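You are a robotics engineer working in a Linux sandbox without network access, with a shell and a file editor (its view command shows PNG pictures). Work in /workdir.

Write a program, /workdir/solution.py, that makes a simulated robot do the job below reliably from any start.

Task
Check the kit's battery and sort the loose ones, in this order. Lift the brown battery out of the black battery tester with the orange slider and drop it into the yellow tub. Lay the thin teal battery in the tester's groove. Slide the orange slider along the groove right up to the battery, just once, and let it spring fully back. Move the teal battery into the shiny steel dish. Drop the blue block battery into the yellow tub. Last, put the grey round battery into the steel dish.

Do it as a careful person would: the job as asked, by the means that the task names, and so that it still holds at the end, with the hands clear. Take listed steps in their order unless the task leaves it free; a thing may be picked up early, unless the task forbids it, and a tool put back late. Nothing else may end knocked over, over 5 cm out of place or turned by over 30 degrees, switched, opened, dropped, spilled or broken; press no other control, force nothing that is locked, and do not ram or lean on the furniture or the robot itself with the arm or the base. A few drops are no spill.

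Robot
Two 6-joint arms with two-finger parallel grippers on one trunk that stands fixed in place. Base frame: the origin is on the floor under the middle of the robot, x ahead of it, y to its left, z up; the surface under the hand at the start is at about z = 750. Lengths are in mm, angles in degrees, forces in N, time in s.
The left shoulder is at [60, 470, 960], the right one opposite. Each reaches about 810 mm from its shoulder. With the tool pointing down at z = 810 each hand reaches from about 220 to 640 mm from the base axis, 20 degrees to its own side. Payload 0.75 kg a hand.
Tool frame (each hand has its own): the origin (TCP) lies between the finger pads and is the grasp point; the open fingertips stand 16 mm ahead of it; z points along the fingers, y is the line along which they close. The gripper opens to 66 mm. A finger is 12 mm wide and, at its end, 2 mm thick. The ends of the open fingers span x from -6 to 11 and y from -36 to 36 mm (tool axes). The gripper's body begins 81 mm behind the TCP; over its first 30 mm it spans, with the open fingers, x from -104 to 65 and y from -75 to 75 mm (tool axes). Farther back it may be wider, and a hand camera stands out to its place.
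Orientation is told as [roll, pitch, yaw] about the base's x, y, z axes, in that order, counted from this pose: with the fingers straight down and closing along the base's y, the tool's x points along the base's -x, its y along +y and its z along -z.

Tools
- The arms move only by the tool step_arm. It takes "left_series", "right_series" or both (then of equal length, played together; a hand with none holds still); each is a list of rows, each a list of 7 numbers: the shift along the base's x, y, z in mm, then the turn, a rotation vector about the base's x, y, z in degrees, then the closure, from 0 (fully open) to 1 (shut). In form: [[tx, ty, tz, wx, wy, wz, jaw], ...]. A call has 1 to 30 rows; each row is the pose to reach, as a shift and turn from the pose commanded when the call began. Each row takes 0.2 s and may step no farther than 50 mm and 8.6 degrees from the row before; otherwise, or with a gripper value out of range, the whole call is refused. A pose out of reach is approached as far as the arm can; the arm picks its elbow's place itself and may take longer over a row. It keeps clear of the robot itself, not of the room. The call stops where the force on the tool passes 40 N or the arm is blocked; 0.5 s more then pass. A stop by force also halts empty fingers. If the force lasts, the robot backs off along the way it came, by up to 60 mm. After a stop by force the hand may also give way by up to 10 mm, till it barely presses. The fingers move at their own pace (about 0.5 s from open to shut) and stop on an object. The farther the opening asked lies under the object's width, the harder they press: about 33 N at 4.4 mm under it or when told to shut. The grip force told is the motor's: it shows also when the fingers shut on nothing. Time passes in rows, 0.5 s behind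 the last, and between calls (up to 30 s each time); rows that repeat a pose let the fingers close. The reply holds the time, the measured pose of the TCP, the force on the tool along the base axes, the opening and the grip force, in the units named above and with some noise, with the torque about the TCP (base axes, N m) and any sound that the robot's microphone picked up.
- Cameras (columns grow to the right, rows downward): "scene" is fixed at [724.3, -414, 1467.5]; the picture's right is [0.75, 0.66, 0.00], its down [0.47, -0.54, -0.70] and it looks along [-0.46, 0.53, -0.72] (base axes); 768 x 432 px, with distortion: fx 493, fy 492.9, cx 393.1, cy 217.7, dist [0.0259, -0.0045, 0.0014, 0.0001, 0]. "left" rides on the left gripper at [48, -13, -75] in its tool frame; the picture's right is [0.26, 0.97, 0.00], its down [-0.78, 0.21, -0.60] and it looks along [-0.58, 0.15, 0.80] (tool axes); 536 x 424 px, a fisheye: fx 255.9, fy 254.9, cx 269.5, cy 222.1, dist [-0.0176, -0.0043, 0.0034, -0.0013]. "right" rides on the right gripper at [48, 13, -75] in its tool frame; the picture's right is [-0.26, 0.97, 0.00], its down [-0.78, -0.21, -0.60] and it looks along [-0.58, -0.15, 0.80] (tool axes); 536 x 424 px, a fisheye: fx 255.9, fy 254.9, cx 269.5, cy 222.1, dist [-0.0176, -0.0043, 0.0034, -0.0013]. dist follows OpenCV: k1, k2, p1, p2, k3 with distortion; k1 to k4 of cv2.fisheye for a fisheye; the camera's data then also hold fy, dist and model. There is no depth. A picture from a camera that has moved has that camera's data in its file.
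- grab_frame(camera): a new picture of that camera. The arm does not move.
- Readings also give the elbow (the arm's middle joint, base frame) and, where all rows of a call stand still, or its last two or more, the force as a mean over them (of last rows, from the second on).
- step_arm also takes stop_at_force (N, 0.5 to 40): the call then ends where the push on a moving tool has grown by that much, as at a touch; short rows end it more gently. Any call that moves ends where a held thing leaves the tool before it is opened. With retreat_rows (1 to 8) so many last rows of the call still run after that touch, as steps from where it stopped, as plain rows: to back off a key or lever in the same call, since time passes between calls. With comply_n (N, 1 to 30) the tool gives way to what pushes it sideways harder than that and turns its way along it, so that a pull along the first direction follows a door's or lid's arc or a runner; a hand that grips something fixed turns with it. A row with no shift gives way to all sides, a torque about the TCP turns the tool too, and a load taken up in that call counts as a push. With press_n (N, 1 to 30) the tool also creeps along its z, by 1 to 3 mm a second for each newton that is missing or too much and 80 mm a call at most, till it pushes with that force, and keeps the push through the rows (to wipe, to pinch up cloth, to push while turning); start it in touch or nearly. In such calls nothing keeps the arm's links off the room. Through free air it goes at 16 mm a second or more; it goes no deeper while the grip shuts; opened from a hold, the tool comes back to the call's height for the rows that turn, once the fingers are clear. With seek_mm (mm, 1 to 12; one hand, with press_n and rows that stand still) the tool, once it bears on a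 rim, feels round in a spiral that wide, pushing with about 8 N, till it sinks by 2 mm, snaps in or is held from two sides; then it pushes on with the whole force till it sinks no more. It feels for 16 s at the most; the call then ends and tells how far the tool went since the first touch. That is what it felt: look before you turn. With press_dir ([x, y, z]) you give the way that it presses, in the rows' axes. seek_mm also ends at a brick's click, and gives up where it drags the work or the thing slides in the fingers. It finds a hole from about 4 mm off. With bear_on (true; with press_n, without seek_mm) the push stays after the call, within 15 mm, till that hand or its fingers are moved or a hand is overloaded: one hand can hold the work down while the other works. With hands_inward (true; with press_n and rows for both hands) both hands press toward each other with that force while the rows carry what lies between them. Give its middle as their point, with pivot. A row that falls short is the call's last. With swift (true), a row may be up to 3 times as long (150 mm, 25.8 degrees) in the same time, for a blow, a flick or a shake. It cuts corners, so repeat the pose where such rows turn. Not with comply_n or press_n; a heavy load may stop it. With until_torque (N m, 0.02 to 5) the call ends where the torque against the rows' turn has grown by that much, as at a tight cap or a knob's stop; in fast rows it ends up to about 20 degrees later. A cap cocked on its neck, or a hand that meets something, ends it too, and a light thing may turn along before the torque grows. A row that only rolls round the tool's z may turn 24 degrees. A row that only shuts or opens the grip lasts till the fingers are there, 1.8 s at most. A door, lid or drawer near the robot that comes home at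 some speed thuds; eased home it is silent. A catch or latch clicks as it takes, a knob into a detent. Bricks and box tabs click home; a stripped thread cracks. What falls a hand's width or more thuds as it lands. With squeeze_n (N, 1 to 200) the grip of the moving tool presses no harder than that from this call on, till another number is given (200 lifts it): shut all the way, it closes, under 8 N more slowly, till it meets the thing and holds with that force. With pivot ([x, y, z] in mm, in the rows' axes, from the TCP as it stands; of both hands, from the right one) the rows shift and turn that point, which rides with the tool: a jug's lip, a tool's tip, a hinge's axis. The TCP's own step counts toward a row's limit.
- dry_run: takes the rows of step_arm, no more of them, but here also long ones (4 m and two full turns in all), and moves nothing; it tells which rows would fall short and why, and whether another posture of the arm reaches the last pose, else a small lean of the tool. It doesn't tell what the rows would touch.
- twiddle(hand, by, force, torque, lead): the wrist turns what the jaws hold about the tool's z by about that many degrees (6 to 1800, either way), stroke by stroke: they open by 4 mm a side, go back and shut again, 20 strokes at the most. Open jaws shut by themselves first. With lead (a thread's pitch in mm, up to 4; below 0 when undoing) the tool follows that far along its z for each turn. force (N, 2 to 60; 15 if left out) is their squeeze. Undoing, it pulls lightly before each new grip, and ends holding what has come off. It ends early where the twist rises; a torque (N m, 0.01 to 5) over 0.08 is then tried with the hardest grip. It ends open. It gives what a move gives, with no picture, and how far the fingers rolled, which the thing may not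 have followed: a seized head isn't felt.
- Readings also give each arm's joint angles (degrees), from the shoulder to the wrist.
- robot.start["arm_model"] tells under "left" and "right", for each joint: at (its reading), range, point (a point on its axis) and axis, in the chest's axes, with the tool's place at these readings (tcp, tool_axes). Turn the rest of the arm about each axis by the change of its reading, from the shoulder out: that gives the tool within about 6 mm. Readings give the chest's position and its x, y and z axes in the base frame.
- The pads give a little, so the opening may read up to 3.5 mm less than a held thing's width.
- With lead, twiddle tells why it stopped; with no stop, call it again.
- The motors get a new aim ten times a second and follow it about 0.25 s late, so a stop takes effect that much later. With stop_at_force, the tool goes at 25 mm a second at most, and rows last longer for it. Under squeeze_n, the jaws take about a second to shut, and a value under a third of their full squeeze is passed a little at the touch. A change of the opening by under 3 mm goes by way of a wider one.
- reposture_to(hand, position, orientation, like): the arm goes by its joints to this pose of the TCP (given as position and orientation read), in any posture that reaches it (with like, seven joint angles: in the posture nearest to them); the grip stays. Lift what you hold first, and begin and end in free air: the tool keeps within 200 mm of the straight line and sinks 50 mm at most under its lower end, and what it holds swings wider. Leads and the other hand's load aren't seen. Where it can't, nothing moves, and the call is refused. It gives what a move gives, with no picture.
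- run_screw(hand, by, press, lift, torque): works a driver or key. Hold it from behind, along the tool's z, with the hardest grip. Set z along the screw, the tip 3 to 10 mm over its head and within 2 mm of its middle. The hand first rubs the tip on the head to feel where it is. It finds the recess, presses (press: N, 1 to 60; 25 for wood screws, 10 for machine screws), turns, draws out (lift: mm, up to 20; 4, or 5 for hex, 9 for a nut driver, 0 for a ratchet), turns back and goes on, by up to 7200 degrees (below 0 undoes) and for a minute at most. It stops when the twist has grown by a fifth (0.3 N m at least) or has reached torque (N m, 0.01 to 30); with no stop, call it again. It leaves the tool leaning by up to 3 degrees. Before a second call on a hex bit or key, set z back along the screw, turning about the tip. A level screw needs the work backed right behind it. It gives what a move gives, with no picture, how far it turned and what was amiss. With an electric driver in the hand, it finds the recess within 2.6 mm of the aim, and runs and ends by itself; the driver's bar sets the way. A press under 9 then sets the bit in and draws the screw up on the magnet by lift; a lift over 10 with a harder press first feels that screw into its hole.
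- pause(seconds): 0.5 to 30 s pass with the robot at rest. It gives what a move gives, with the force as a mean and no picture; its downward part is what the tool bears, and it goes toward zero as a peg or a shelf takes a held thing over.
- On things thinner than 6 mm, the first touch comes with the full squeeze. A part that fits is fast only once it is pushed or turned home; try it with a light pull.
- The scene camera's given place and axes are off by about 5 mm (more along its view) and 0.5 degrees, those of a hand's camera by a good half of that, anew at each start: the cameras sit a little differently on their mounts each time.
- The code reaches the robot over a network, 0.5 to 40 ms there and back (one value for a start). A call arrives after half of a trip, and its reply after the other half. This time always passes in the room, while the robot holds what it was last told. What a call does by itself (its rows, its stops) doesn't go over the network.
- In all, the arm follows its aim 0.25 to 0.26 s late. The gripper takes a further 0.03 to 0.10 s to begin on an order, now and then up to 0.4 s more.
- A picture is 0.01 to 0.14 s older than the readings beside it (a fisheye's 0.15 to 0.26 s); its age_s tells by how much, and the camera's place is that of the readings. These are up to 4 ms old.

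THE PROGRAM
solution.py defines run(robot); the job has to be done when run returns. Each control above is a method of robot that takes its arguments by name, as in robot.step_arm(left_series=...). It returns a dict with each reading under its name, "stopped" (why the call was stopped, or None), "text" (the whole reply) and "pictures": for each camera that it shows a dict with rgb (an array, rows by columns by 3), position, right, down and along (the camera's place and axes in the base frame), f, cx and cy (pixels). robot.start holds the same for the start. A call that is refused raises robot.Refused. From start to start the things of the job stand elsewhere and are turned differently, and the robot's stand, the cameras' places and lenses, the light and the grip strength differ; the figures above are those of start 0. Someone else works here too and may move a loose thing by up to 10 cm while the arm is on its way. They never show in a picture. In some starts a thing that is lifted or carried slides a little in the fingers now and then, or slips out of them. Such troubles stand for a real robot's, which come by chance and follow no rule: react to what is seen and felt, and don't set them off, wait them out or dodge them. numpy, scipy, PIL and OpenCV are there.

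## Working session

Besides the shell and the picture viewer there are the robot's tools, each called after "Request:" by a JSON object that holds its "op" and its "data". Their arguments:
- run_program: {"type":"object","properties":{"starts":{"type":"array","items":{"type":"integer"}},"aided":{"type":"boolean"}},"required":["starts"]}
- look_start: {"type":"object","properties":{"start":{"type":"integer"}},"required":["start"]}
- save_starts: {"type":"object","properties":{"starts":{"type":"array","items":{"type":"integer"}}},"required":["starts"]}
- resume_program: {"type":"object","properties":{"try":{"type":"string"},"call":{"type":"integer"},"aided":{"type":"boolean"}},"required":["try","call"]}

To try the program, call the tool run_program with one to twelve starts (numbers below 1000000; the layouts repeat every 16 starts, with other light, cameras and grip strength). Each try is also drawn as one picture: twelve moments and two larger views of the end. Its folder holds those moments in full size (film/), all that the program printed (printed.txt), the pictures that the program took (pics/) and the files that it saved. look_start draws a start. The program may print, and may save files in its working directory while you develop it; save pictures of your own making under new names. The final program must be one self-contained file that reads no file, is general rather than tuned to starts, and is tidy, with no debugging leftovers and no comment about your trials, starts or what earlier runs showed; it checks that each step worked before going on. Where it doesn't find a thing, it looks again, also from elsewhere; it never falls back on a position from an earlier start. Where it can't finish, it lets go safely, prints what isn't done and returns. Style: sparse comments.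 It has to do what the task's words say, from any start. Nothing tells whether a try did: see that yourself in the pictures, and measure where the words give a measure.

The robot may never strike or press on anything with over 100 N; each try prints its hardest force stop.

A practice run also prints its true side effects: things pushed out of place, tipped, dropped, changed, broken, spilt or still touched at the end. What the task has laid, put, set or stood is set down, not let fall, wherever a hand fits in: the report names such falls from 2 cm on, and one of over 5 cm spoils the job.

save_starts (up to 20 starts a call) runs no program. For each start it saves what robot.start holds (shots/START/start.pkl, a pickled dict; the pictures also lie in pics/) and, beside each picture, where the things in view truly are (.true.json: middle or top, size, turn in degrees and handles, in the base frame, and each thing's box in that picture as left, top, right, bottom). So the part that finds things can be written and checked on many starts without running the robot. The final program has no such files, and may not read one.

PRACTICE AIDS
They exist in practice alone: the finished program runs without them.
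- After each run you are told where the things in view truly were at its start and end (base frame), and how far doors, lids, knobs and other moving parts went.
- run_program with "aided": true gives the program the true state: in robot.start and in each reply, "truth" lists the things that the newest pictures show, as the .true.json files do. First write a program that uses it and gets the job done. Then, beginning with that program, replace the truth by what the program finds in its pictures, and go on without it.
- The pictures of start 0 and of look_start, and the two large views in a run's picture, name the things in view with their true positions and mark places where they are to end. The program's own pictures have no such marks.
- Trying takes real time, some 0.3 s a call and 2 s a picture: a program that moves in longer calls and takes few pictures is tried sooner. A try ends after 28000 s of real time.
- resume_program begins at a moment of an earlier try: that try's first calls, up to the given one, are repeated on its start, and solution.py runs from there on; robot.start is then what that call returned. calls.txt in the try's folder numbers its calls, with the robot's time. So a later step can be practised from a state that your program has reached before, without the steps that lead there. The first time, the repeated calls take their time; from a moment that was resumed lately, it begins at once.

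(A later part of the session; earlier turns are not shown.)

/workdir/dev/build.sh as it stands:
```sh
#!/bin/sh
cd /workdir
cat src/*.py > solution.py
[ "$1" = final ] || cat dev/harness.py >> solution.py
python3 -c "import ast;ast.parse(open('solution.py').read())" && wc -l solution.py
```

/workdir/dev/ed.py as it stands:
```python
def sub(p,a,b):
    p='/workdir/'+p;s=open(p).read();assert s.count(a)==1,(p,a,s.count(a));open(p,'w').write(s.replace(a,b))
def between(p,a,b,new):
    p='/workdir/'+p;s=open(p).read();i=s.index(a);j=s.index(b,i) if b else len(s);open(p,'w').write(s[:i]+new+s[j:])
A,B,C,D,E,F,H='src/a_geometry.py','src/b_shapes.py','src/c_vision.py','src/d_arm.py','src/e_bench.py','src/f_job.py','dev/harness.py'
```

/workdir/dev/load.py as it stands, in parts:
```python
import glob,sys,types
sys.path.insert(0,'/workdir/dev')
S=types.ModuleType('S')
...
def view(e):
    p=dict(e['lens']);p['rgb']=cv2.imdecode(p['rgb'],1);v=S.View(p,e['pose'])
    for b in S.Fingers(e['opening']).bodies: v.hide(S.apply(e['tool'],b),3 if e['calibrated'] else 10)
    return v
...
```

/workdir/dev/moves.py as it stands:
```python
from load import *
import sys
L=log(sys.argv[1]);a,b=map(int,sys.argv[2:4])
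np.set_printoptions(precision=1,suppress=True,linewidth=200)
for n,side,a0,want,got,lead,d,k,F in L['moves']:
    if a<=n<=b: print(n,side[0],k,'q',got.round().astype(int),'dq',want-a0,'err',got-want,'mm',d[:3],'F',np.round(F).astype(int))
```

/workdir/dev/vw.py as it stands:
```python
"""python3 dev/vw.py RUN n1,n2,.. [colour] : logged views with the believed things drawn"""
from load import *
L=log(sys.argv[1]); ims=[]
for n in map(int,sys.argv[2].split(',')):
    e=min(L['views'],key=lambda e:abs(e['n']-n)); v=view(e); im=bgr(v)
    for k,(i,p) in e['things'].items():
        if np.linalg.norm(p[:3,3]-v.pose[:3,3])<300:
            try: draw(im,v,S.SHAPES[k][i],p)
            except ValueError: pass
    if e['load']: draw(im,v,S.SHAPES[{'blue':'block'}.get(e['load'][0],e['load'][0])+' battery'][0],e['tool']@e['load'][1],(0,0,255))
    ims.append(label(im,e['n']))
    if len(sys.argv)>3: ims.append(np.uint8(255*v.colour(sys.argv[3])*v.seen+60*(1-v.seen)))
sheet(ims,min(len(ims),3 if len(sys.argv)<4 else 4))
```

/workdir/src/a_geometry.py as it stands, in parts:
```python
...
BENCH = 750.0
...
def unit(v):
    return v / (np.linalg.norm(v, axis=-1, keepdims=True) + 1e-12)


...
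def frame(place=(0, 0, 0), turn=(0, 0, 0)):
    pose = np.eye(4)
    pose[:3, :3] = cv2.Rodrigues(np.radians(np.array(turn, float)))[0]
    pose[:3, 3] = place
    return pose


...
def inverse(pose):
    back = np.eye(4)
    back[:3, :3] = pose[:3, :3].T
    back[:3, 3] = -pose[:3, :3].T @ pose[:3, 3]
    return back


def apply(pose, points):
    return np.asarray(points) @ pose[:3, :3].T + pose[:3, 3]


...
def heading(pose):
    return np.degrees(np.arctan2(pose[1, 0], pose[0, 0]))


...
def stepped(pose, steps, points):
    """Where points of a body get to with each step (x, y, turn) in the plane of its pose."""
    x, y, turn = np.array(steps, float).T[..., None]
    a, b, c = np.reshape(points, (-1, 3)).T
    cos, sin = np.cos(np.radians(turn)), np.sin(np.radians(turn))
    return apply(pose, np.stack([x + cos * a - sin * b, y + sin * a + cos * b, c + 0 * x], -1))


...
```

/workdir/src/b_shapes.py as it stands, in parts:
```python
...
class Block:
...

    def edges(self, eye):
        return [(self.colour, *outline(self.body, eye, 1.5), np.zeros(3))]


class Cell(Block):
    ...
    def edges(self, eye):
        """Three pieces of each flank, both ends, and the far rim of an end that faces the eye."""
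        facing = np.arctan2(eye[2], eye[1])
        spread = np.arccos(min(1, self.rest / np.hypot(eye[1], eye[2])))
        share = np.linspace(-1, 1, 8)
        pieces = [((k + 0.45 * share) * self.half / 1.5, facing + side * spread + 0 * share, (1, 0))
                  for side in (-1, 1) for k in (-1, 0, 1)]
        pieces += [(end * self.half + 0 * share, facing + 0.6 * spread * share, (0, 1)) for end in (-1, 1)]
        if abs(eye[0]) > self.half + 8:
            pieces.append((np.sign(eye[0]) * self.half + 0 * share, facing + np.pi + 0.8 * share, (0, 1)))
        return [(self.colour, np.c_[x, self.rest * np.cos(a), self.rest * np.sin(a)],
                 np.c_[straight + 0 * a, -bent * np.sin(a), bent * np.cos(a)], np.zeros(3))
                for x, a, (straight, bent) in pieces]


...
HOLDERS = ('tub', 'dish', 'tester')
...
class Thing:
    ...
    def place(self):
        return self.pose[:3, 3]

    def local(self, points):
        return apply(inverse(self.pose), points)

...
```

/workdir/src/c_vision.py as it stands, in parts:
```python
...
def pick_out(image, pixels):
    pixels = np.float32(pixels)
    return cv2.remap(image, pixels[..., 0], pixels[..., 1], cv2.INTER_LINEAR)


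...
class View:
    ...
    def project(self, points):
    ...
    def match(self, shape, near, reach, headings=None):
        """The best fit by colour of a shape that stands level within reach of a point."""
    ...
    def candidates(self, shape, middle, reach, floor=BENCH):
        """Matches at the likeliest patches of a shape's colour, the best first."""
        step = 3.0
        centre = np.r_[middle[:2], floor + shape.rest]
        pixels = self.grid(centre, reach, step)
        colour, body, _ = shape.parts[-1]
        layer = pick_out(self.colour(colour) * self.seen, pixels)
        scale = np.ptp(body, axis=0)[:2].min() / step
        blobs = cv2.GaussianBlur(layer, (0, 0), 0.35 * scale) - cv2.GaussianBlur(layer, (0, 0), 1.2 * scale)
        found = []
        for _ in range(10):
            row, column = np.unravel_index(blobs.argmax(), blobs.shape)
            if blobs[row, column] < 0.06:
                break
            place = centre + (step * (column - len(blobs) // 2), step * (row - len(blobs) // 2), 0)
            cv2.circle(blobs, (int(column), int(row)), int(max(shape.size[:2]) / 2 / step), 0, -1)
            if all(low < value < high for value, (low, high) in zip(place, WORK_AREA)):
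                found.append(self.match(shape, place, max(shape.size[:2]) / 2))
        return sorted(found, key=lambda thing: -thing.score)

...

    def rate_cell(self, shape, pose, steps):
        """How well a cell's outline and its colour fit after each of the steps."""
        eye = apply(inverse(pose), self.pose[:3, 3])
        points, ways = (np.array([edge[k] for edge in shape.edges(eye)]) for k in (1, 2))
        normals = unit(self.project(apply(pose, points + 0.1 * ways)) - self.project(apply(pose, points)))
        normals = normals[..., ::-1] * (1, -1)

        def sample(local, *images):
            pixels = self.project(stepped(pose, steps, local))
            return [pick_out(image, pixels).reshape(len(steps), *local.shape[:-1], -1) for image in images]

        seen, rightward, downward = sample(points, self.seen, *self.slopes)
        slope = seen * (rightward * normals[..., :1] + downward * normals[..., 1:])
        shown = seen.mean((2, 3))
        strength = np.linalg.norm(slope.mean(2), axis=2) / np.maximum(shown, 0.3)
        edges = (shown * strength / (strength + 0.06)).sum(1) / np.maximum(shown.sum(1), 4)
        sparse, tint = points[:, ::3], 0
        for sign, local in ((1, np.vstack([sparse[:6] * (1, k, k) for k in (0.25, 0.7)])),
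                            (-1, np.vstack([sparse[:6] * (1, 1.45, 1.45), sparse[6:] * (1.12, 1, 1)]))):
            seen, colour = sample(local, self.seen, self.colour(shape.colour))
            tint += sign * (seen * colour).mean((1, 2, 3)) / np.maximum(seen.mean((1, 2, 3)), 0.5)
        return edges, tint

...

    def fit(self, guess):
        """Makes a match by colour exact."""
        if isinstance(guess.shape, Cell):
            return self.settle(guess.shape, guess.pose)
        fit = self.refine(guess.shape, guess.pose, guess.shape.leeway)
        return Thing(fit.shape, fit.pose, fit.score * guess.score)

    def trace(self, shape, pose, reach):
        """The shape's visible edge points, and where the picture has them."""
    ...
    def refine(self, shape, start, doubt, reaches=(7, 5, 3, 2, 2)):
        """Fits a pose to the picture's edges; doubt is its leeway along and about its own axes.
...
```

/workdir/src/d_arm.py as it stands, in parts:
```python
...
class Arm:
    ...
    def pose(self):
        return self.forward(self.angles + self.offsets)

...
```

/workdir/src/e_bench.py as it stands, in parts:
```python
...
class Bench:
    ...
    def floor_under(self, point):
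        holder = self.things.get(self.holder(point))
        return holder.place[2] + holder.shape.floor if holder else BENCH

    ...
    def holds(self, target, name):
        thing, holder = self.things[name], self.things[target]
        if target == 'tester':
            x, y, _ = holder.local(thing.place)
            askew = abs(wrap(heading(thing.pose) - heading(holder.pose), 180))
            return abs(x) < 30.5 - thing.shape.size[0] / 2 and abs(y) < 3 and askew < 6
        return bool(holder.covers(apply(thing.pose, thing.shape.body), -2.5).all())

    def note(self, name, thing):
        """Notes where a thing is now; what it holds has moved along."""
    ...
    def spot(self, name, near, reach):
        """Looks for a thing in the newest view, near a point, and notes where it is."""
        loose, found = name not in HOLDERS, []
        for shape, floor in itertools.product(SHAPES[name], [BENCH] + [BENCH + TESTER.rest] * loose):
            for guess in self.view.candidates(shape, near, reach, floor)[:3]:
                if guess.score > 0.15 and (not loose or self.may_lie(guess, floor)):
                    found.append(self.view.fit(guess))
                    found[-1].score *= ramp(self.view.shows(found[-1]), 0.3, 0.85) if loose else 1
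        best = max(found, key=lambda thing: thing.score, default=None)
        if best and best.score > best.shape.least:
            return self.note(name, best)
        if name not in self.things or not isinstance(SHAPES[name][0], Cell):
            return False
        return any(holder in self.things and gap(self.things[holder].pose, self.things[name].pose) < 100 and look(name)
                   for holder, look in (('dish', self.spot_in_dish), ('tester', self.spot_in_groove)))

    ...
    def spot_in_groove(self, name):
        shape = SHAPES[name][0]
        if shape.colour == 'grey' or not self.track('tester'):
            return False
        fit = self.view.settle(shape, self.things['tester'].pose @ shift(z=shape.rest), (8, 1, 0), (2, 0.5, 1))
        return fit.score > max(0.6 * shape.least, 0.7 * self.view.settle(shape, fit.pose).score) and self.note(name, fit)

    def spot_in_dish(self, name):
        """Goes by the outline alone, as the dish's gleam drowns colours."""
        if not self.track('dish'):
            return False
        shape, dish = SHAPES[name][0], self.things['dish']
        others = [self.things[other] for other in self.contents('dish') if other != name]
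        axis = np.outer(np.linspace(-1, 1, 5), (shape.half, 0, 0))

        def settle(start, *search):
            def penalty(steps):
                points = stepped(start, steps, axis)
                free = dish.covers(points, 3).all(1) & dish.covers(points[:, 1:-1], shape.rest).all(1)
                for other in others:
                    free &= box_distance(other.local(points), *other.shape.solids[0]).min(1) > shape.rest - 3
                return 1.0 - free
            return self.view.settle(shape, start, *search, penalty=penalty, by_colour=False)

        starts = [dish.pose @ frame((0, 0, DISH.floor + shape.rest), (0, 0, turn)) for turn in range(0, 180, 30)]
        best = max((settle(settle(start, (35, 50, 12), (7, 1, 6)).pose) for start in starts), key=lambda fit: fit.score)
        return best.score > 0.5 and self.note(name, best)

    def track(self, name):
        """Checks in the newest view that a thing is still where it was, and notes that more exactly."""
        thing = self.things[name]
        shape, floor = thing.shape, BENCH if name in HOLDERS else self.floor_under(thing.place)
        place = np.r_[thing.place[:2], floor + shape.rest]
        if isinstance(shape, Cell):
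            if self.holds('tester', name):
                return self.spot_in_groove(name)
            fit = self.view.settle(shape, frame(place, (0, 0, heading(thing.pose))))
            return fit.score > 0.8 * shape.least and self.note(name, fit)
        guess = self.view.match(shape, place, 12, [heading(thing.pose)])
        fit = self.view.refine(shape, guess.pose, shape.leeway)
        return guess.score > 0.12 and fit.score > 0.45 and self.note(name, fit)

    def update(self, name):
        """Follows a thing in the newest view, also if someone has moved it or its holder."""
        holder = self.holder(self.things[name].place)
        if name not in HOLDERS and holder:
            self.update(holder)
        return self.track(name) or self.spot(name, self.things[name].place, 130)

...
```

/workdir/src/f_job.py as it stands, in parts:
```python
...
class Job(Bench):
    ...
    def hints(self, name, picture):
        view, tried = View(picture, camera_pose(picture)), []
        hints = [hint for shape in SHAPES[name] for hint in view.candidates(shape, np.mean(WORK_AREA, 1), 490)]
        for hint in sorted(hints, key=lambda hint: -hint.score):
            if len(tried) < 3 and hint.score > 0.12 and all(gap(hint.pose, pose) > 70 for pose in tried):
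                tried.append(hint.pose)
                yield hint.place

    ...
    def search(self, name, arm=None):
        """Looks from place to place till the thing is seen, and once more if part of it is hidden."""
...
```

View /tmp/a.png

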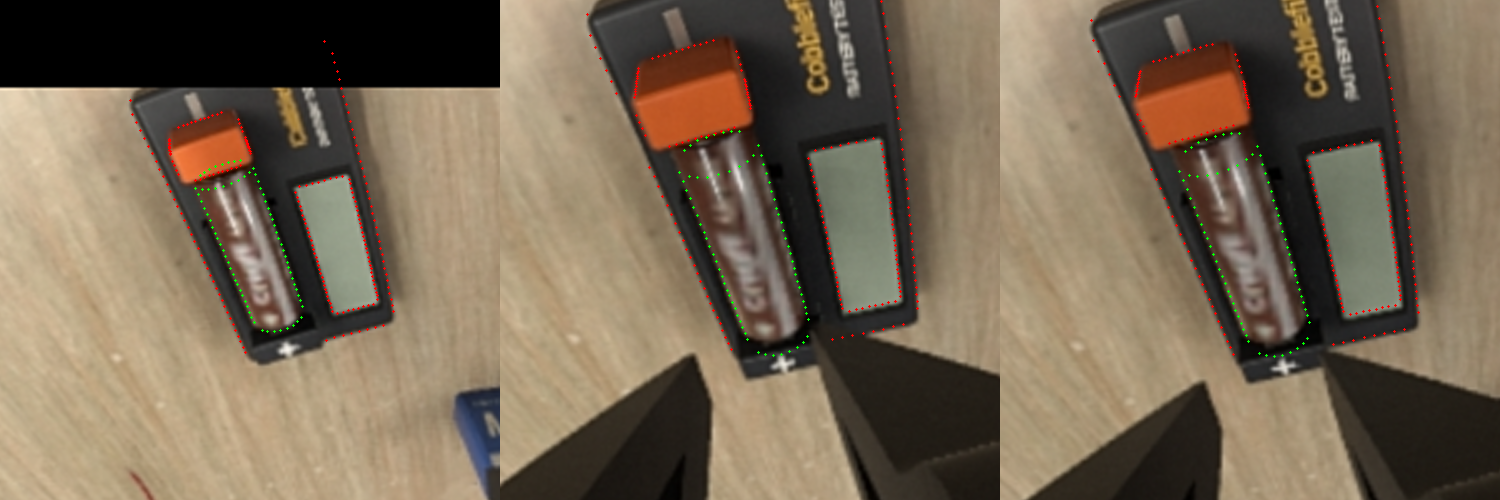

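```bash
cd /workdir; cat > /tmp/e.py <<'EOF'
import sys; sys.path.insert(0,'/workdir/dev')
from ed import *
between(C,"    def rate_cell(","    def fit(",'''    def rate_cell(self, shape, pose, steps, by_colour):
        """How well a cell's outline and its colour fit after each of the steps."""
        pieces = shape.edges(apply(inverse(pose), self.pose[:3, 3]), far_rim=not by_colour)
        points, ways = (np.array([piece[k] for piece in pieces]) for k in (1, 2))
        normals = unit(self.project(apply(pose, points + 0.1 * ways)) - self.project(apply(pose, points)))
        normals = normals[..., ::-1] * (1, -1)

        def sample(local, *images):
            pixels = self.project(stepped(pose, steps, local))
            return [pick_out(image, pixels).reshape(len(steps), *local.shape[:-1], -1) for image in images]

        def share(local):
            seen, colour = sample(local, self.seen, self.colour(shape.colour))
            return (seen * colour).mean((1, 2, 3)) / np.maximum(seen.mean((1, 2, 3)), 0.5)

        seen, rightward, downward = sample(points, self.seen, *self.slopes)
        slope = seen * (rightward * normals[..., :1] + downward * normals[..., 1:])
        shown = seen.mean((2, 3))
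        strength = np.linalg.norm(slope.mean(2), axis=2) / np.maximum(shown, 0.3)
        edges = (shown * strength / (strength + 0.06)).sum(1) / np.maximum(shown.sum(1), 4)
        if not by_colour:
            return edges, np.ones(len(steps))
        flanks, ends = points[:6, ::3], points[6:, ::3]
        return edges, (share(np.vstack([flanks * (1, k, k) for k in (0.25, 0.7)]))
                       - share(np.vstack([flanks * (1, 1.45, 1.45), ends * (1.12, 1, 1)])))

    def settle(self, shape, pose, reach=(8, 6, 9), pitch=(4, 0.5, 1.5), penalty=None, by_colour=True):
        """Moves a cell (along, across, turn) to where it fits best."""
        step = np.zeros(3)
        for spans, pitches in ((reach, pitch), ((min(8, reach[0]), 0, 0), (0.5, 1, 1)),
                               (np.minimum(reach, (1, 1, 2)), (0.5, 0.25, 0.5))):
            steps = step + np.array(list(itertools.product(*map(ticks, spans, pitches))))
            edges, tint = self.rate_cell(shape, pose, steps, by_colour)
            edges -= penalty(steps) if penalty else 0
            best = np.argmax(edges + 0.4 * tint)
            step = steps[best]
        return Thing(shape, pose @ frame((*step[:2], 0), (0, 0, step[2])), edges[best] * tint[best])

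''')
sub(B,'''    def edges(self, eye):
        """Three pieces of each flank, both ends, and the far rim of an end that faces the eye."""''','''    def edges(self, eye, far_rim=False):
        """Three pieces of each flank, both ends, and on demand the far rim of an end that faces the eye."""''')
sub(B,"if abs(eye[0]) > self.half + 8:","if far_rim and abs(eye[0]) > self.half + 8:")
between(E,"    def track(self","    def update(",'''    def track(self, name):
        """Checks in the newest view that a thing is still where it was, and notes that more exactly."""
        thing = self.things[name]
        shape, floor = thing.shape, BENCH if name in HOLDERS else self.floor_under(thing.place)
        known = frame((*thing.place[:2], floor + shape.rest), (0, 0, heading(thing.pose)))
        if isinstance(shape, Cell):
            if self.holds('tester', name):
                return self.spot_in_groove(name)
            fit = self.view.settle(shape, known)
            return fit.score > 0.8 * shape.least and self.note(name, fit)
        guess = self.view.match(shape, known[:3, 3], 12, [heading(known)])
        fit = max((self.view.refine(shape, pose, shape.leeway) for pose in (known, guess.pose)), key=by_score)
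        return guess.score > 0.12 and fit.score > 0.5 and self.note(name, fit)

''')
sub(E,"max(found, key=lambda thing: thing.score, default=None)","max(found, key=by_score, default=None)")
sub(E,"for start in starts), key=lambda fit: fit.score)","for start in starts), key=by_score)")
sub(C,"sorted(found, key=lambda thing: -thing.score)","sorted(found, key=by_score, reverse=True)")
sub(F,"sorted(hints, key=lambda hint: -hint.score)","sorted(hints, key=by_score, reverse=True)")
open('/workdir/'+B,'a').write('''
def by_score(thing):
    return thing.score

''')
EOF
python3 /tmp/e.py; dev/build.sh
cat > dev/brief.py <<'EOF'
import sys,glob,re
for r in sorted(sum((glob.glob('/workdir/runs/'+p) for p in sys.argv[1].split(',')),[])):
    print('==',r.split('/')[-1])
    for l in open(r+'/trace.txt'):
        l=l.rstrip(); show=False
        if re.search(r'STOPPED|TEXT(?! heard: click)|SLID|close_in .* = None|offsets False|< (pick|search) = False',l): show=True
        if re.search(r'(track|spot) .* = False',l) and not re.search('spot (brown|block)',l): show=True
        m=re.search(r'err \[ *(\S+) +(\S+) +(\S+) *\] (\S+)',l)
        if m and 'tester' not in l and (max(abs(float(m[1])),abs(float(m[2])))>10 or abs(float(m[4]))>8): show=True
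        m=re.search(r'touch_down .* = (\S+)',l)
        if m and abs(float(m[1]))>3: show=True
        m=re.search(r'slider_offset = (\S+)',l)
        if m and abs(float(m[1]))>2: show=True
        if show: print(re.sub(r' +',' ',l)[:150])
EOF
```

```text
1467 solution.py
```

Request:
{"op": "run_program", "data": {"starts": [0,2,3,4,5,6], "aided": true}}

```text
start 0: the program ran to its end; ended at 348 s after 204 calls; force stops 0; side effects: none; picture: runs/015_start0/film.png
truly, at the start (base frame, mm): double-a battery middle [370.0, 61.0, 771.0], turned -90.0 degrees; spent battery tub middle [345.0, -130.0, 785.0], turned -90.0 degrees; triple-a battery middle [549.0, 124.0, 755.0], turned -90.0 degrees; tester groove top [370.0, 61.0, 764.0], turned -90.0 degrees; tester slider middle [370.0, 28.0, 773.0], slid to -0.0 (shut 0.0, open 14.0); steel parts dish middle [473.0, -78.0, 758.0], turned -20.0 degrees; block battery middle [304.0, 170.0, 774.0], turned -7.0 degrees; rechargeable battery middle [374.0, 313.0, 757.0], turned -90.0 degrees; triple-a battery middle [368.0, -124.0, 758.0], turned -86.0 degrees; double-a battery middle [325.0, -130.0, 760.0], turned -82.0 degrees; triple-a battery middle [348.0, -133.0, 758.0], turned -99.0 degrees; battery tester middle [360.0, 60.0, 764.0], turned -90.0 degrees; drilled plywood offcut middle [465.0, -212.0, 754.0], turned -8.0 degrees; red holder lead middle [476.0, 186.0, 751.0]; test jig middle [595.0, -145.0, 764.0], turned -94.0 degrees; black motor lead middle [501.0, 285.0, 751.0]
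truly, at the end (base frame, mm): double-a battery middle [323.0, -118.0, 760.0], turned -89.0 degrees; spent battery tub middle [344.0, -130.0, 785.0], turned -90.0 degrees; triple-a battery middle [497.0, -71.0, 757.0], turned -109.0 degrees; tester groove top [385.0, 70.0, 764.0], turned -89.0 degrees; tester slider middle [385.0, 37.0, 773.0], slid to -0.0 (shut 0.0, open 14.0); steel parts dish middle [472.0, -76.0, 758.0], turned -20.0 degrees; block battery middle [355.0, -125.0, 768.0], turned -95.0 degrees; rechargeable battery middle [454.0, -68.0, 759.0], turned -109.0 degrees; microfibre cloth middle [292.0, -532.0, 753.0], its own corners [[189.0, -425.0, 753.0], [183.0, -629.0, 753.0], [389.0, -636.0, 753.0], [395.0, -431.0, 754.0]], 100% lying open; sponge middle [480.0, -460.0, 766.0]; dynamo crank middle [457.0, 687.0, 818.0], turned to 0.0 degrees (shut 0.0, open 360.0); propeller middle [589.0, 571.0, 810.0], turned -82.0 degrees; black motor lead middle [501.0, 285.0, 751.0]; hand dynamo middle [460.0, 720.0, 773.0], turned -95.0 degrees; fan switch middle [613.0, 477.0, 776.0], turned to -14.0 degrees (shut -14.0, open 14.0); black panel lead middle [586.0, 405.0, 751.0]
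truly, parts that move: tester slider slides from 0 (shut) to 14 (open) mm: -0 at the start, -0 to 12.5 on the way, -0 at the end; dynamo crank turns from 0 (shut) to 360 (open) degrees: 0 at the start, 0 to 0 on the way, 0 at the end; sprung jaw slides from 0 (shut) to 3 (open) mm: -0 at the start, -0 to -0 on the way, -0 at the end; connector lever seven turns from 0 (shut) to 16 (open) degrees: -0 at the start, -0 to -0 on the way, -0 at the end; connector lever five turns from 0 (shut) to 16 (open) degrees: -0 at the start, -0 to -0 on the way, -0 at the end; connector lever eight turns from 0 (shut) to 16 (open) degrees: -0 at the start, -0 to -0 on the way, -0 at the end; fan switch turns from -14 (shut) to 14 (open) degrees: -14 at the start, -14 to -14 on the way, -14 at the end; holder second spring slides from 0 (shut) to 9 (open) mm: -0 at the start, -0 to -0 on the way, -0 at the end

start 2: the program ran to its end; ended at 280 s after 171 calls; force stops 0; side effects: none; picture: runs/015_start2/film.png
truly, at the start (base frame, mm): double-a battery middle [370.0, 111.0, 771.0], turned -90.0 degrees; spent battery tub middle [345.0, -80.0, 785.0], turned -90.0 degrees; triple-a battery middle [549.0, 174.0, 755.0], turned -90.0 degrees; tester groove top [370.0, 111.0, 764.0], turned -90.0 degrees; tester slider middle [370.0, 78.0, 773.0], slid to -0.0 (shut 0.0, open 14.0); steel parts dish middle [478.0, 45.0, 758.0], turned 119.0 degrees; block battery middle [295.0, 188.0, 774.0], turned 122.0 degrees; rechargeable battery middle [345.0, 354.0, 757.0], turned -53.0 degrees; triple-a battery middle [368.0, -74.0, 758.0], turned -86.0 degrees; double-a battery middle [325.0, -80.0, 760.0], turned -82.0 degrees; triple-a battery middle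 [348.0, -83.0, 758.0], turned -99.0 degrees; battery tester middle [360.0, 110.0, 764.0], turned -90.0 degrees; drilled plywood offcut middle [465.0, -162.0, 754.0], turned -8.0 degrees; test jig middle [595.0, -95.0, 764.0], turned -94.0 degrees; sprung jaw middle [601.0, -124.0, 767.0], slid to -0.0 (shut 0.0, open 3.0); red motor lead middle [502.0, 341.0, 751.0]
truly, at the end (base frame, mm): double-a battery middle [326.0, -81.0, 760.0], turned -84.0 degrees; spent battery tub middle [345.0, -80.0, 785.0], turned -90.0 degrees; triple-a battery middle [460.0, 56.0, 757.0], turned -90.0 degrees; tester groove top [372.0, 113.0, 764.0], turned -89.0 degrees; tester slider middle [372.0, 79.0, 773.0], slid to -0.0 (shut 0.0, open 14.0); steel parts dish middle [475.0, 44.0, 758.0], turned 119.0 degrees; block battery middle [344.0, -80.0, 770.0], turned 97.0 degrees; rechargeable battery middle [500.0, 30.0, 759.0], turned 90.0 degrees; microfibre cloth middle [292.0, -482.0, 753.0], its own corners [[189.0, -375.0, 753.0], [183.0, -579.0, 753.0], [389.0, -586.0, 753.0], [395.0, -381.0, 754.0]], 100% lying open; sponge middle [480.0, -410.0, 766.0]; red motor lead middle [502.0, 341.0, 751.0]; black motor lead middle [501.0, 335.0, 751.0]; large pulley middle [515.0, 306.0, 751.0], turned -103.0 degrees; drive belt middle [520.0, 306.0, 751.0]; round motor middle [546.0, 333.0, 756.0], turned -90.0 degrees; small pulley middle [531.0, 301.0, 752.0], turned -103.0 degrees
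truly, parts that move: tester slider slides from 0 (shut) to 14 (open) mm: -0 at the start, -0 to 12.5 on the way, -0 at the end; sprung jaw slides from 0 (shut) to 3 (open) mm: -0 at the start, -0 to -0 on the way, -0 at the end; connector lever seven turns from 0 (shut) to 16 (open) degrees: -0 at the start, -0 to -0 on the way, -0 at the end; connector lever five turns from 0 (shut) to 16 (open) degrees: -0 at the start, -0 to -0 on the way, -0 at the end; connector lever eight turns from 0 (shut) to 16 (open) degrees: -0 at the start, -0 to -0 on the way, -0 at the end; holder second spring slides from 0 (shut) to 9 (open) mm: -0 at the start, -0 to -0 on the way, -0 at the end; dynamo crank turns from 0 (shut) to 360 (open) degrees: 0 at the start, 0 to 0 on the way, 0 at the end; connector lever six turns from 0 (shut) to 16 (open) degrees: -0 at the start, -0 to -0 on the way, -0 at the end

start 3: the program ran to its end; ended at 522 s after 281 calls; force stops 0; side effects: none; picture: runs/015_start3/film.png
truly, at the start (base frame, mm): double-a battery middle [370.0, 61.0, 771.0], turned -90.0 degrees; spent battery tub middle [345.0, -130.0, 785.0], turned -90.0 degrees; triple-a battery middle [549.0, 124.0, 755.0], turned -90.0 degrees; tester groove top [370.0, 61.0, 764.0], turned -90.0 degrees; tester slider middle [370.0, 28.0, 773.0], slid to -0.0 (shut 0.0, open 14.0); steel parts dish middle [559.0, 8.0, 758.0], turned -116.0 degrees; block battery middle [309.0, 138.0, 774.0], turned -127.0 degrees; rechargeable battery middle [382.0, 299.0, 757.0], turned -99.0 degrees; double-a battery middle [325.0, -130.0, 760.0], turned -82.0 degrees; triple-a battery middle [368.0, -124.0, 758.0], turned -86.0 degrees; triple-a battery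 middle [348.0, -133.0, 758.0], turned -99.0 degrees; battery tester middle [360.0, 60.0, 764.0], turned -90.0 degrees; drilled plywood offcut middle [465.0, -212.0, 754.0], turned -8.0 degrees; red holder lead middle [476.0, 186.0, 751.0]; test jig middle [595.0, -145.0, 764.0], turned -94.0 degrees; sprung jaw middle [601.0, -174.0, 767.0], slid to -0.0 (shut 0.0, open 3.0)
truly, at the end (base frame, mm): double-a battery middle [324.0, -123.0, 760.0], turned -89.0 degrees; spent battery tub middle [345.0, -130.0, 785.0], turned -90.0 degrees; triple-a battery middle [560.0, 29.0, 757.0], turned -26.0 degrees; tester groove top [374.0, 65.0, 764.0], turned -89.0 degrees; tester slider middle [374.0, 31.0, 773.0], slid to -0.0 (shut 0.0, open 14.0); steel parts dish middle [560.0, 6.0, 758.0], turned -115.0 degrees; block battery middle [352.0, -134.0, 776.0], turned 171.0 degrees; rechargeable battery middle [240.0, 5.0, 757.0], turned -90.0 degrees; microfibre cloth middle [292.0, -532.0, 753.0], its own corners [[189.0, -425.0, 753.0], [183.0, -629.0, 753.0], [389.0, -636.0, 753.0], [395.0, -431.0, 754.0]], 100% lying open; sponge middle [480.0, -460.0, 766.0]; dynamo crank middle [457.0, 687.0, 818.0], turned to 0.0 degrees (shut 0.0, open 360.0); red motor lead middle [501.0, 291.0, 751.0]; black motor lead middle [501.0, 285.0, 751.0]; hand dynamo middle [460.0, 720.0, 773.0], turned -95.0 degrees; large pulley middle [515.0, 256.0, 751.0], turned -103.0 degrees; round motor middle [546.0, 283.0, 756.0], turned -90.0 degrees
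truly, parts that move: tester slider slides from 0 (shut) to 14 (open) mm: -0 at the start, -0 to 12.5 on the way, -0 at the end; sprung jaw slides from 0 (shut) to 3 (open) mm: -0 at the start, -0 to -0 on the way, -0 at the end; dynamo crank turns from 0 (shut) to 360 (open) degrees: 0 at the start, 0 to 0 on the way, 0 at the end; connector lever eight turns from 0 (shut) to 16 (open) degrees: -0 at the start, -0 to -0 on the way, -0 at the end; connector lever seven turns from 0 (shut) to 16 (open) degrees: -0 at the start, -0 to -0 on the way, -0 at the end; connector lever five turns from 0 (shut) to 16 (open) degrees: -0 at the start, -0 to -0 on the way, -0 at the end; connector lever six turns from 0 (shut) to 16 (open) degrees: -0 at the start, -0 to -0 on the way, -0 at the end; holder second spring slides from 0 (shut) to 9 (open) mm: -0 at the start, -0 to -0 on the way, -0 at the end
Stopped: the grey battery does not get to the dish. Not done: put the grey battery into the dish.

start 4: the program ran to its end; ended at 365 s after 204 calls; force stops 0; side effects: none; picture: runs/015_start4/film.png
truly, at the start (base frame, mm): double-a battery middle [420.0, 11.0, 771.0], turned -90.0 degrees; spent battery tub middle [395.0, -180.0, 785.0], turned -90.0 degrees; triple-a battery middle [599.0, 74.0, 755.0], turned -90.0 degrees; tester groove top [420.0, 11.0, 764.0], turned -90.0 degrees; tester slider middle [420.0, -22.0, 773.0], slid to -0.0 (shut 0.0, open 14.0); steel parts dish middle [517.0, -61.0, 758.0], turned 81.0 degrees; block battery middle [350.0, 93.0, 774.0], turned -9.0 degrees; rechargeable battery middle [410.0, 202.0, 757.0], turned -105.0 degrees; double-a battery middle [375.0, -180.0, 760.0], turned -82.0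 degrees; triple-a battery middle [398.0, -183.0, 758.0], turned -99.0 degrees; triple-a battery middle [418.0, -174.0, 758.0], turned -86.0 degrees; battery tester middle [410.0, 10.0, 764.0], turned -90.0 degrees; drilled plywood offcut middle [515.0, -262.0, 754.0], turned -8.0 degrees; red holder lead middle [526.0, 136.0, 751.0]; black holder lead middle [555.0, 114.0, 751.0]; test jig middle [645.0, -195.0, 764.0], turned -94.0 degrees
truly, at the end (base frame, mm): spent battery tub middle [395.0, -180.0, 785.0], turned -90.0 degrees; triple-a battery middle [513.0, -37.0, 757.0], turned -129.0 degrees; tester groove top [430.0, 17.0, 764.0], turned -90.0 degrees; tester slider middle [430.0, -17.0, 773.0], slid to -0.0 (shut 0.0, open 14.0); steel parts dish middle [518.0, -59.0, 758.0], turned 81.0 degrees; block battery middle [401.0, -183.0, 774.0], turned 4.0 degrees; rechargeable battery middle [518.0, -77.0, 759.0], turned -159.0 degrees; microfibre cloth middle [342.0, -582.0, 753.0], its own corners [[239.0, -475.0, 753.0], [233.0, -679.0, 753.0], [439.0, -686.0, 753.0], [445.0, -481.0, 754.0]], 100% lying open; dynamo crank middle [507.0, 637.0, 818.0], turned to 0.0 degrees (shut 0.0, open 360.0); sponge middle [530.0, -510.0, 766.0]; hand dynamo middle [510.0, 670.0, 773.0], turned -95.0 degrees; double-a battery middle [362.0, -182.0, 760.0], turned -85.0 degrees; triple-a battery middle [374.0, -178.0, 758.0], turned -86.0 degrees; drilled plywood offcut middle [515.0, -262.0, 754.0], turned -8.0 degrees; propeller middle [639.0, 521.0, 810.0], turned -82.0 degrees
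truly, parts that move: tester slider slides from 0 (shut) to 14 (open) mm: -0 at the start, -0 to 12.5 on the way, -0 at the end; dynamo crank turns from 0 (shut) to 360 (open) degrees: 0 at the start, 0 to 0 on the way, 0 at the end; connector lever seven turns from 0 (shut) to 16 (open) degrees: -0 at the start, -0 to -0 on the way, -0 at the end; connector lever five turns from 0 (shut) to 16 (open) degrees: -0 at the start, -0 to -0 on the way, -0 at the end; connector lever eight turns from 0 (shut) to 16 (open) degrees: -0 at the start, -0 to -0 on the way, -0 at the end; holder second spring slides from 0 (shut) to 9 (open) mm: -0 at the start, -0 to -0 on the way, -0 at the end; sprung jaw slides from 0 (shut) to 3 (open) mm: -0 at the start, -0 to -0 on the way, -0 at the end; connector lever six turns from 0 (shut) to 16 (open) degrees: -0 at the start, -0 to -0 on the way, -0 at the end

start 5: the program ran to its end; ended at 394 s after 230 calls; force stops 0; side effects: none; picture: runs/015_start5/film.png
truly, at the start (base frame, mm): double-a battery middle [370.0, 61.0, 771.0], turned -90.0 degrees; spent battery tub middle [345.0, -130.0, 785.0], turned -90.0 degrees; triple-a battery middle [549.0, 124.0, 755.0], turned -90.0 degrees; tester groove top [370.0, 61.0, 764.0], turned -90.0 degrees; tester slider middle [370.0, 28.0, 773.0], slid to -0.0 (shut 0.0, open 14.0); steel parts dish middle [475.0, -81.0, 758.0], turned 24.0 degrees; block battery middle [307.0, 145.0, 774.0], turned -27.0 degrees; rechargeable battery middle [357.0, 194.0, 757.0], turned 170.0 degrees; double-a battery middle [325.0, -130.0, 760.0], turned -82.0 degrees; triple-a battery middle [368.0, -124.0, 758.0], turned -86.0 degrees; triple-a battery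 middle [348.0, -133.0, 758.0], turned -99.0 degrees; battery tester middle [360.0, 60.0, 764.0], turned -90.0 degrees; drilled plywood offcut middle [465.0, -212.0, 754.0], turned -8.0 degrees; red holder lead middle [476.0, 186.0, 751.0]; black holder lead middle [505.0, 164.0, 751.0]; test jig middle [595.0, -145.0, 764.0], turned -94.0 degrees
truly, at the end (base frame, mm): double-a battery middle [330.0, -132.0, 760.0], turned -97.0 degrees; spent battery tub middle [345.0, -130.0, 785.0], turned -90.0 degrees; triple-a battery middle [497.0, -78.0, 757.0], turned -97.0 degrees; tester groove top [376.0, 70.0, 764.0], turned -91.0 degrees; tester slider middle [376.0, 36.0, 773.0], slid to -0.0 (shut 0.0, open 14.0); steel parts dish middle [472.0, -79.0, 758.0], turned 24.0 degrees; block battery middle [368.0, -151.0, 777.0], turned -90.0 degrees; rechargeable battery middle [456.0, -84.0, 759.0], turned -96.0 degrees; microfibre cloth middle [292.0, -532.0, 753.0], its own corners [[189.0, -425.0, 753.0], [183.0, -629.0, 753.0], [389.0, -636.0, 753.0], [395.0, -431.0, 754.0]], 100% lying open; sponge middle [480.0, -460.0, 766.0]; dynamo crank middle [457.0, 687.0, 818.0], turned to 0.0 degrees (shut 0.0, open 360.0); propeller middle [589.0, 571.0, 810.0], turned -82.0 degrees; hand dynamo middle [460.0, 720.0, 773.0], turned -95.0 degrees; fan switch middle [613.0, 477.0, 776.0], turned to -14.0 degrees (shut -14.0, open 14.0); black panel lead middle [586.0, 405.0, 751.0]; drilled plywood offcut middle [465.0, -212.0, 754.0], turned -8.0 degrees
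truly, parts that move: tester slider slides from 0 (shut) to 14 (open) mm: -0 at the start, -0 to 12.5 on the way, -0 at the end; dynamo crank turns from 0 (shut) to 360 (open) degrees: 0 at the start, 0 to 0 on the way, 0 at the end; sprung jaw slides from 0 (shut) to 3 (open) mm: -0 at the start, -0 to -0 on the way, -0 at the end; connector lever seven turns from 0 (shut) to 16 (open) degrees: -0 at the start, -0 to -0 on the way, -0 at the end; connector lever five turns from 0 (shut) to 16 (open) degrees: -0 at the start, -0 to -0 on the way, -0 at the end; fan switch turns from -14 (shut) to 14 (open) degrees: -14 at the start, -14 to -14 on the way, -14 at the end; holder second spring slides from 0 (shut) to 9 (open) mm: -0 at the start, -0 to -0 on the way, -0 at the end; connector lever eight turns from 0 (shut) to 16 (open) degrees: -0 at the start, -0 to -0 on the way, -0 at the end

start 6: the program ran to its end; ended at 284 s after 173 calls; force stops 0; side effects: none; picture: runs/015_start6/film.png
truly, at the start (base frame, mm): double-a battery middle [370.0, 61.0, 771.0], turned -90.0 degrees; spent battery tub middle [345.0, -130.0, 785.0], turned -90.0 degrees; triple-a battery middle [549.0, 124.0, 755.0], turned -90.0 degrees; tester groove top [370.0, 61.0, 764.0], turned -90.0 degrees; tester slider middle [370.0, 28.0, 773.0], slid to -0.0 (shut 0.0, open 14.0); steel parts dish middle [470.0, -17.0, 758.0], turned -8.0 degrees; block battery middle [299.0, 151.0, 774.0], turned -64.0 degrees; rechargeable battery middle [370.0, 206.0, 757.0], turned -127.0 degrees; double-a battery middle [325.0, -130.0, 760.0], turned -82.0 degrees; triple-a battery middle [348.0, -133.0, 758.0], turned -99.0 degrees; triple-a battery middle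 [368.0, -124.0, 758.0], turned -86.0 degrees; drilled plywood offcut middle [465.0, -212.0, 754.0], turned -8.0 degrees; battery tester middle [360.0, 60.0, 764.0], turned -90.0 degrees; red holder lead middle [476.0, 186.0, 751.0]; black motor lead middle [501.0, 285.0, 751.0]; red motor lead middle [501.0, 291.0, 751.0]
truly, at the end (base frame, mm): double-a battery middle [339.0, -115.0, 760.0], turned -88.0 degrees; spent battery tub middle [345.0, -130.0, 785.0], turned -90.0 degrees; triple-a battery middle [454.0, -9.0, 757.0], turned -98.0 degrees; tester groove top [375.0, 66.0, 764.0], turned -89.0 degrees; tester slider middle [376.0, 33.0, 773.0], slid to -0.0 (shut 0.0, open 14.0); steel parts dish middle [470.0, -21.0, 758.0], turned -8.0 degrees; block battery middle [356.0, -124.0, 778.0], turned -8.0 degrees; rechargeable battery middle [495.0, -23.0, 759.0], turned -67.0 degrees; microfibre cloth middle [292.0, -532.0, 753.0], its own corners [[189.0, -425.0, 753.0], [183.0, -629.0, 753.0], [389.0, -636.0, 753.0], [395.0, -431.0, 754.0]], 100% lying open; sponge middle [480.0, -460.0, 766.0]; dynamo crank middle [457.0, 687.0, 818.0], turned to 0.0 degrees (shut 0.0, open 360.0); propeller middle [589.0, 571.0, 810.0], turned -82.0 degrees; red motor lead middle [501.0, 291.0, 751.0]; black motor lead middle [501.0, 285.0, 751.0]; hand dynamo middle [460.0, 720.0, 773.0], turned -95.0 degrees; fan switch middle [613.0, 477.0, 776.0], turned to -14.0 degrees (shut -14.0, open 14.0)
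truly, parts that move: tester slider slides from 0 (shut) to 14 (open) mm: -0 at the start, -0 to 12.5 on the way, -0 at the end; dynamo crank turns from 0 (shut) to 360 (open) degrees: 0 at the start, 0 to 0 on the way, 0 at the end; sprung jaw slides from 0 (shut) to 3 (open) mm: -0 at the start, -0 to -0 on the way, -0 at the end; connector lever seven turns from 0 (shut) to 16 (open) degrees: -0 at the start, -0 to -0 on the way, -0 at the end; connector lever five turns from 0 (shut) to 16 (open) degrees: -0 at the start, -0 to -0 on the way, -0 at the end; fan switch turns from -14 (shut) to 14 (open) degrees: -14 at the start, -14 to -14 on the way, -14 at the end; connector lever eight turns from 0 (shut) to 16 (open) degrees: -0 at the start, -0 to -0 on the way, -0 at the end; connector lever six turns from 0 (shut) to 16 (open) degrees: -0 at the start, -0 to -0 on the way, -0 at the end
```

```bash
cd /workdir; python3 dev/brief.py '015*'
```

```text
== 015_start0
== 015_start2
== 015_start3
 71.7 #33 track block battery = True <[314.2 150.2 767.6] [67. 0. -0.]>0.86 err [ 5.2 12.2 -6.4] 14 [0.0s]
 315.4 #181 touch_down <[238.8 5.1 769.6] [-87. 6. -28.]> = 6.37 [ 0.1 1.3 6.4 -0.4 -0.5 0.4] [0.0s]
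 319.2 #183 < pick = False
 336.6 #192 touch_down <[238.6 5.6 769.6] [-87. 6. -28.]> = 6.80 [ 0.6 0.3 6.8 -0.6 -0.5 0. ] [0.0s]
 340.4 #194 < pick = False
 365.6 #205 touch_down <[242.5 10.1 769.6] [91. -7. 20.]> = 12.96 [ 0.4 1.1 13. 1.6 0.4 0.2] [0.0s]
 369.2 #207 < pick = False
 394.2 #218 touch_down <[238.4 5.7 769.6] [-87. 6. -28.]> = 6.34 [ 0.2 0.8 6.3 -0.2 -0.7 -0.1] [0.0s]
 398.1 #220 < pick = False
 414.5 #229 touch_down <[238.9 0.2 769.6] [-87. 6. -28.]> = 7.26 [-1. 0.1 7.3 -0.3 -0.9 -0. ] [0.0s]
 418.4 #231 < pick = False
 444.8 #243 touch_down <[242.5 9.7 769.6] [92. -7. 20.]> = 13.15 [ 0.3 0.4 13.1 1.4 0.3 0.1] [0.0s]
 448.4 #245 < pick = False
 473.0 #256 touch_down <[238.7 5.8 769.6] [-87. 6. -28.]> = 6.58 [-0.5 -0.1 6.6 -0.3 -0.6 -0.1] [0.0s]
 476.8 #258 < pick = False
 493.1 #267 touch_down <[238.5 5.7 769.6] [-87. 6. -28.]> = 6.57 [ 0.3 0.4 6.6 -0.3 -0.7 0.3] [0.0s]
 496.9 #269 < pick = False
 513.4 #278 touch_down <[238.8 5.2 769.6] [-87. 6. -28.]> = 6.83 [-0.5 0.5 6.8 -0.6 -0.4 -0.1] [0.0s]
 517.3 #280 < pick = False
== 015_start4
 46.1 #21 spot tester = False [0.0s]
 128.3 #69 SLID 3.5000000000000147
 342.7 #193 track dish = False [0.0s]
 342.7 #193 track dish = False [0.0s]
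== 015_start5
 71.0 #32 track block battery = True <[315.9 150.9 771.7] [138. 0. -0.]>0.86 err [ 8.9 5.9 -2.3] -15 [0.0s]
 127.4 #69 SLID -2.9999999999999725
 194.7 #115 close_in teal battery = None [0.3s]
 194.7 #115 < pick = False
 198.1 #117 track block battery = True <[315.7 150.4 770.7] [140. 0. -0.]>0.86 err [ 8.7 5.4 -3.3] -13 [0.0s]
 216.0 #129 track dish = False [0.0s]
 216.0 #129 spot dish = True <[487.8 -77.3 753.1] [23. 0. -0.]>0.35 err [12.8 3.7 -4.9] -1 [0.4s]
 219.1 #131 track dish = True <[485.1 -77. 755.8] [23. 0. -0.]>0.79 err [10.1 4. -2.2] -1 [0.0s]
 247.7 #149 track block battery = True <[317.2 143.6 770.5] [156. 0. -0.]>0.71 err [10.2 -1.4 -3.5] 3 [0.0s]
 291.3 #175 track grey battery = False [0.0s]
 295.1 #177 close_in grey battery = None [0.1s]
 295.1 #177 < pick = False
 299.1 #179 track grey battery = False [0.0s]
 299.1 #179 spot grey battery = True <[337.4 284.7 757.2] [96. 0. -0.]>0.54 err [10.4 -1.3 0.2] 0 [0.9s]
== 015_start6
 53.6 #25 spot block battery = True <[300.3 151. 770.8] [126. 0. -0.]>0.37 err [ 1.3 0. -3.2] 10 [1.5s]
 203.1 #125 track block battery = True <[300.4 150.8 770.6] [127. 0. -0.]>0.64 err [ 1.4 -0.2 -3.4] 11 [0.0s]
```

```bash
cd /workdir; python3 dev/vw.py 015_start3 178,203,216; python3 dev/moves.py 015_start3 176 183; python3 dev/moves.py 015_start3 201 206; cut -c1-150 runs/015_start3/trace.txt | sed -n '/> bring grey/,/#183/p' | grep -v track; ls runs/015_start3/film
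```

```text
177 l 6 q [-65  39  96 -37  23  61] dq [ 1.4 10.2 -2.5 -9.8  1.   9.4] err [-0.1  0.5  0.1 -0.5  0.2  0.4] mm [-2.7  0.9 -4.8] F [-8 12  4]
178 l 3 q [-64  42  94 -39  23  64] dq [ 0.6  3.1 -1.4 -2.1  0.4  1.9] err [-0.  -0.1  0.2 -0.4 -0.2  0.5] mm [-0.2  0.1  0.4] F [-7 10  4]
180 l 4 q [-64  45  93 -41  24  64] dq [ 0.4  3.1 -1.5 -1.2  0.8  0.9] err [ 0.  -0.1  0.3 -0.2 -0.4 -0.2] mm [ 0.2  0.8 -0.1] F [-7 11  4]
181 l 6 q [-63  46  93 -41  24  65] dq [ 0.3  2.9 -1.7 -1.1  1.1  1.3] err [-0.1 -1.7  1.1  0.3 -0.6 -0.5] mm [0.1 1.3 9. ] F [-8 12  5]
182 l 6 q [-63  41  92 -36  27  59] dq [ 0.  -3.4 -0.   4.6  2.5 -5.2] err [ 0.2 -1.5 -1.   0.6  0.2 -0.5] mm [ 6.2 -7.7 17.5] F [-2  0 -8]
183 l 6 q [-63  33  90 -26  36  48] dq [  0.   -8.   -2.9   9.8   8.9 -11.6] err [-0.   0.   0.9  0.3  0.1 -0.2] mm [-2.5  5.4 -6.2] F [ -2   1 -10]
201 r 6 q [ 70  40  91   0  25 -19] dq [ 1.7  8.9 -2.1 -9.6 -1.7  8.3] err [ 0.   0.   0.6 -0.5 -0.6  0.6] mm [-0.3 -2.1 -2.6] F [ -4 -13   5]
202 r 3 q [ 71  43  89  -3  25 -17] dq [ 0.5  3.3 -1.8 -3.1  0.4  2.6] err [ 0.  -0.1  0.3 -0.2 -0.   0.1] mm [-0.8 -1.6 -0.7] F [ -4 -15   4]
204 r 3 q [ 70  45  88   0  25 -26] dq [-0.5  2.7 -1.2  2.5 -0.1 -7.8] err [-0.2 -0.1 -0.   1.3 -0.1 -1.1] mm [0.5 1.  1.4] F [-4 -9  6]
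205 r 7 q [ 70  46  88   0  25 -25] dq [ 0.6  2.7 -1.3 -3.9  0.2  3.5] err [-0.5 -2.3  1.1  3.2 -0.3 -3.2] mm [ 0.4  1.1 15.8] F [ -5 -14   4]
206 r 6 q [ 70  41  88   2  28 -27] dq [ 0.  -3.1 -0.3 -0.5  3.4  0.5] err [ 0.  -2.  -0.2  3.1 -0.2 -2.5] mm [-2.3  8.5 19.8] F [ 2  5 -9]
 246.7 #149 > bring grey battery dish
 246.7 #149  > search grey battery None
 256.2 #152     spot grey battery = True <[380.9 296.6 757.2] [82.  0. -0.]>0.51 err [-1.1 -2.4  0.2] 0 [0.7s]
 256.2 #152  < search = True  
 256.2 #152  > pick grey battery ((0 dish) (6 relay))
 256.2 #152     plan_pick grey battery = (left <[380.6 294.1 766.5] [-98.   0.  -0.]>)  [3.1s]
 263.9 #154     plan_pick grey battery = (left <[378.4 294.9 766.5] [-99.   0.  -0.]>)  [3.0s]
 263.9 #154     hover grey battery = <[378.4 294.9 766.5] [-99.   0.  -0.]>  [6.2s]
 271.8 #158     close_in grey battery = <[378.8 294.3 766.5] [-98.   0.  -0.]>  [0.1s]
 275.3 #160     touch_down <[378.8 294.3 766.5] [-98.   0.  -0.]> = 0.70 [-0.6  0.3  0.7  0.3 -0.1 -0. ] [0.0s]
 276.6 #161     shut 13.0
 280.7 #163  < pick = True  
 280.7 #163  > put grey battery ((0 dish) (6 relay))
 284.8 #166     hover relay = <[240.   -2.6 766.5] [-90.   0.  -0.]>  [0.8s]
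 291.3 #168     touch_down <[240.   -2.6 766.5] [-90.   0.  -0.]> = 0.07 [-0.9  1.9  0.1  0.3  0.4  0.2] [0.0s]
 292.4 #169  < put = None  
 292.4 #169  > has_arrived grey battery dish
 297.9 #173     spot grey battery = True <[237.3   1.4 757.2] [90.  0. -0.]>0.58 err [-2.7 -3.6  0.2] 0 [1.0s]
 297.9 #173  < has_arrived = False  
 297.9 #173  > pick grey battery ((0 dish) (16 relay))
 297.9 #173     plan_pick grey battery = (left <[238.8   5.1 769.6] [-87.   6. -28.]>)  [3.0s]
 304.7 #175     plan_pick grey battery = (left <[238.8   5.6 769.6] [-87.   6. -28.]>)  [3.1s]
 304.7 #175     hover grey battery = <[238.8   5.6 769.6] [-87.   6. -28.]>  [6.3s]
 312.5 #179     close_in grey battery = <[238.8   5.1 769.6] [-87.   6. -28.]>  [0.1s]
 315.4 #181     touch_down <[238.8   5.1 769.6] [-87.   6. -28.]> = 6.37 [ 0.1  1.3  6.4 -0.4 -0.5  0.4] [0.0s]
 319.2 #183  < pick = False  
00_0s.png
01_28s.png
02_54s.png
03_80s.png
04_105s.png
05_136s.png
06_171s.png
07_218s.png
08_279s.png
09_348s.png
10_432s.png
11_522s.png
```

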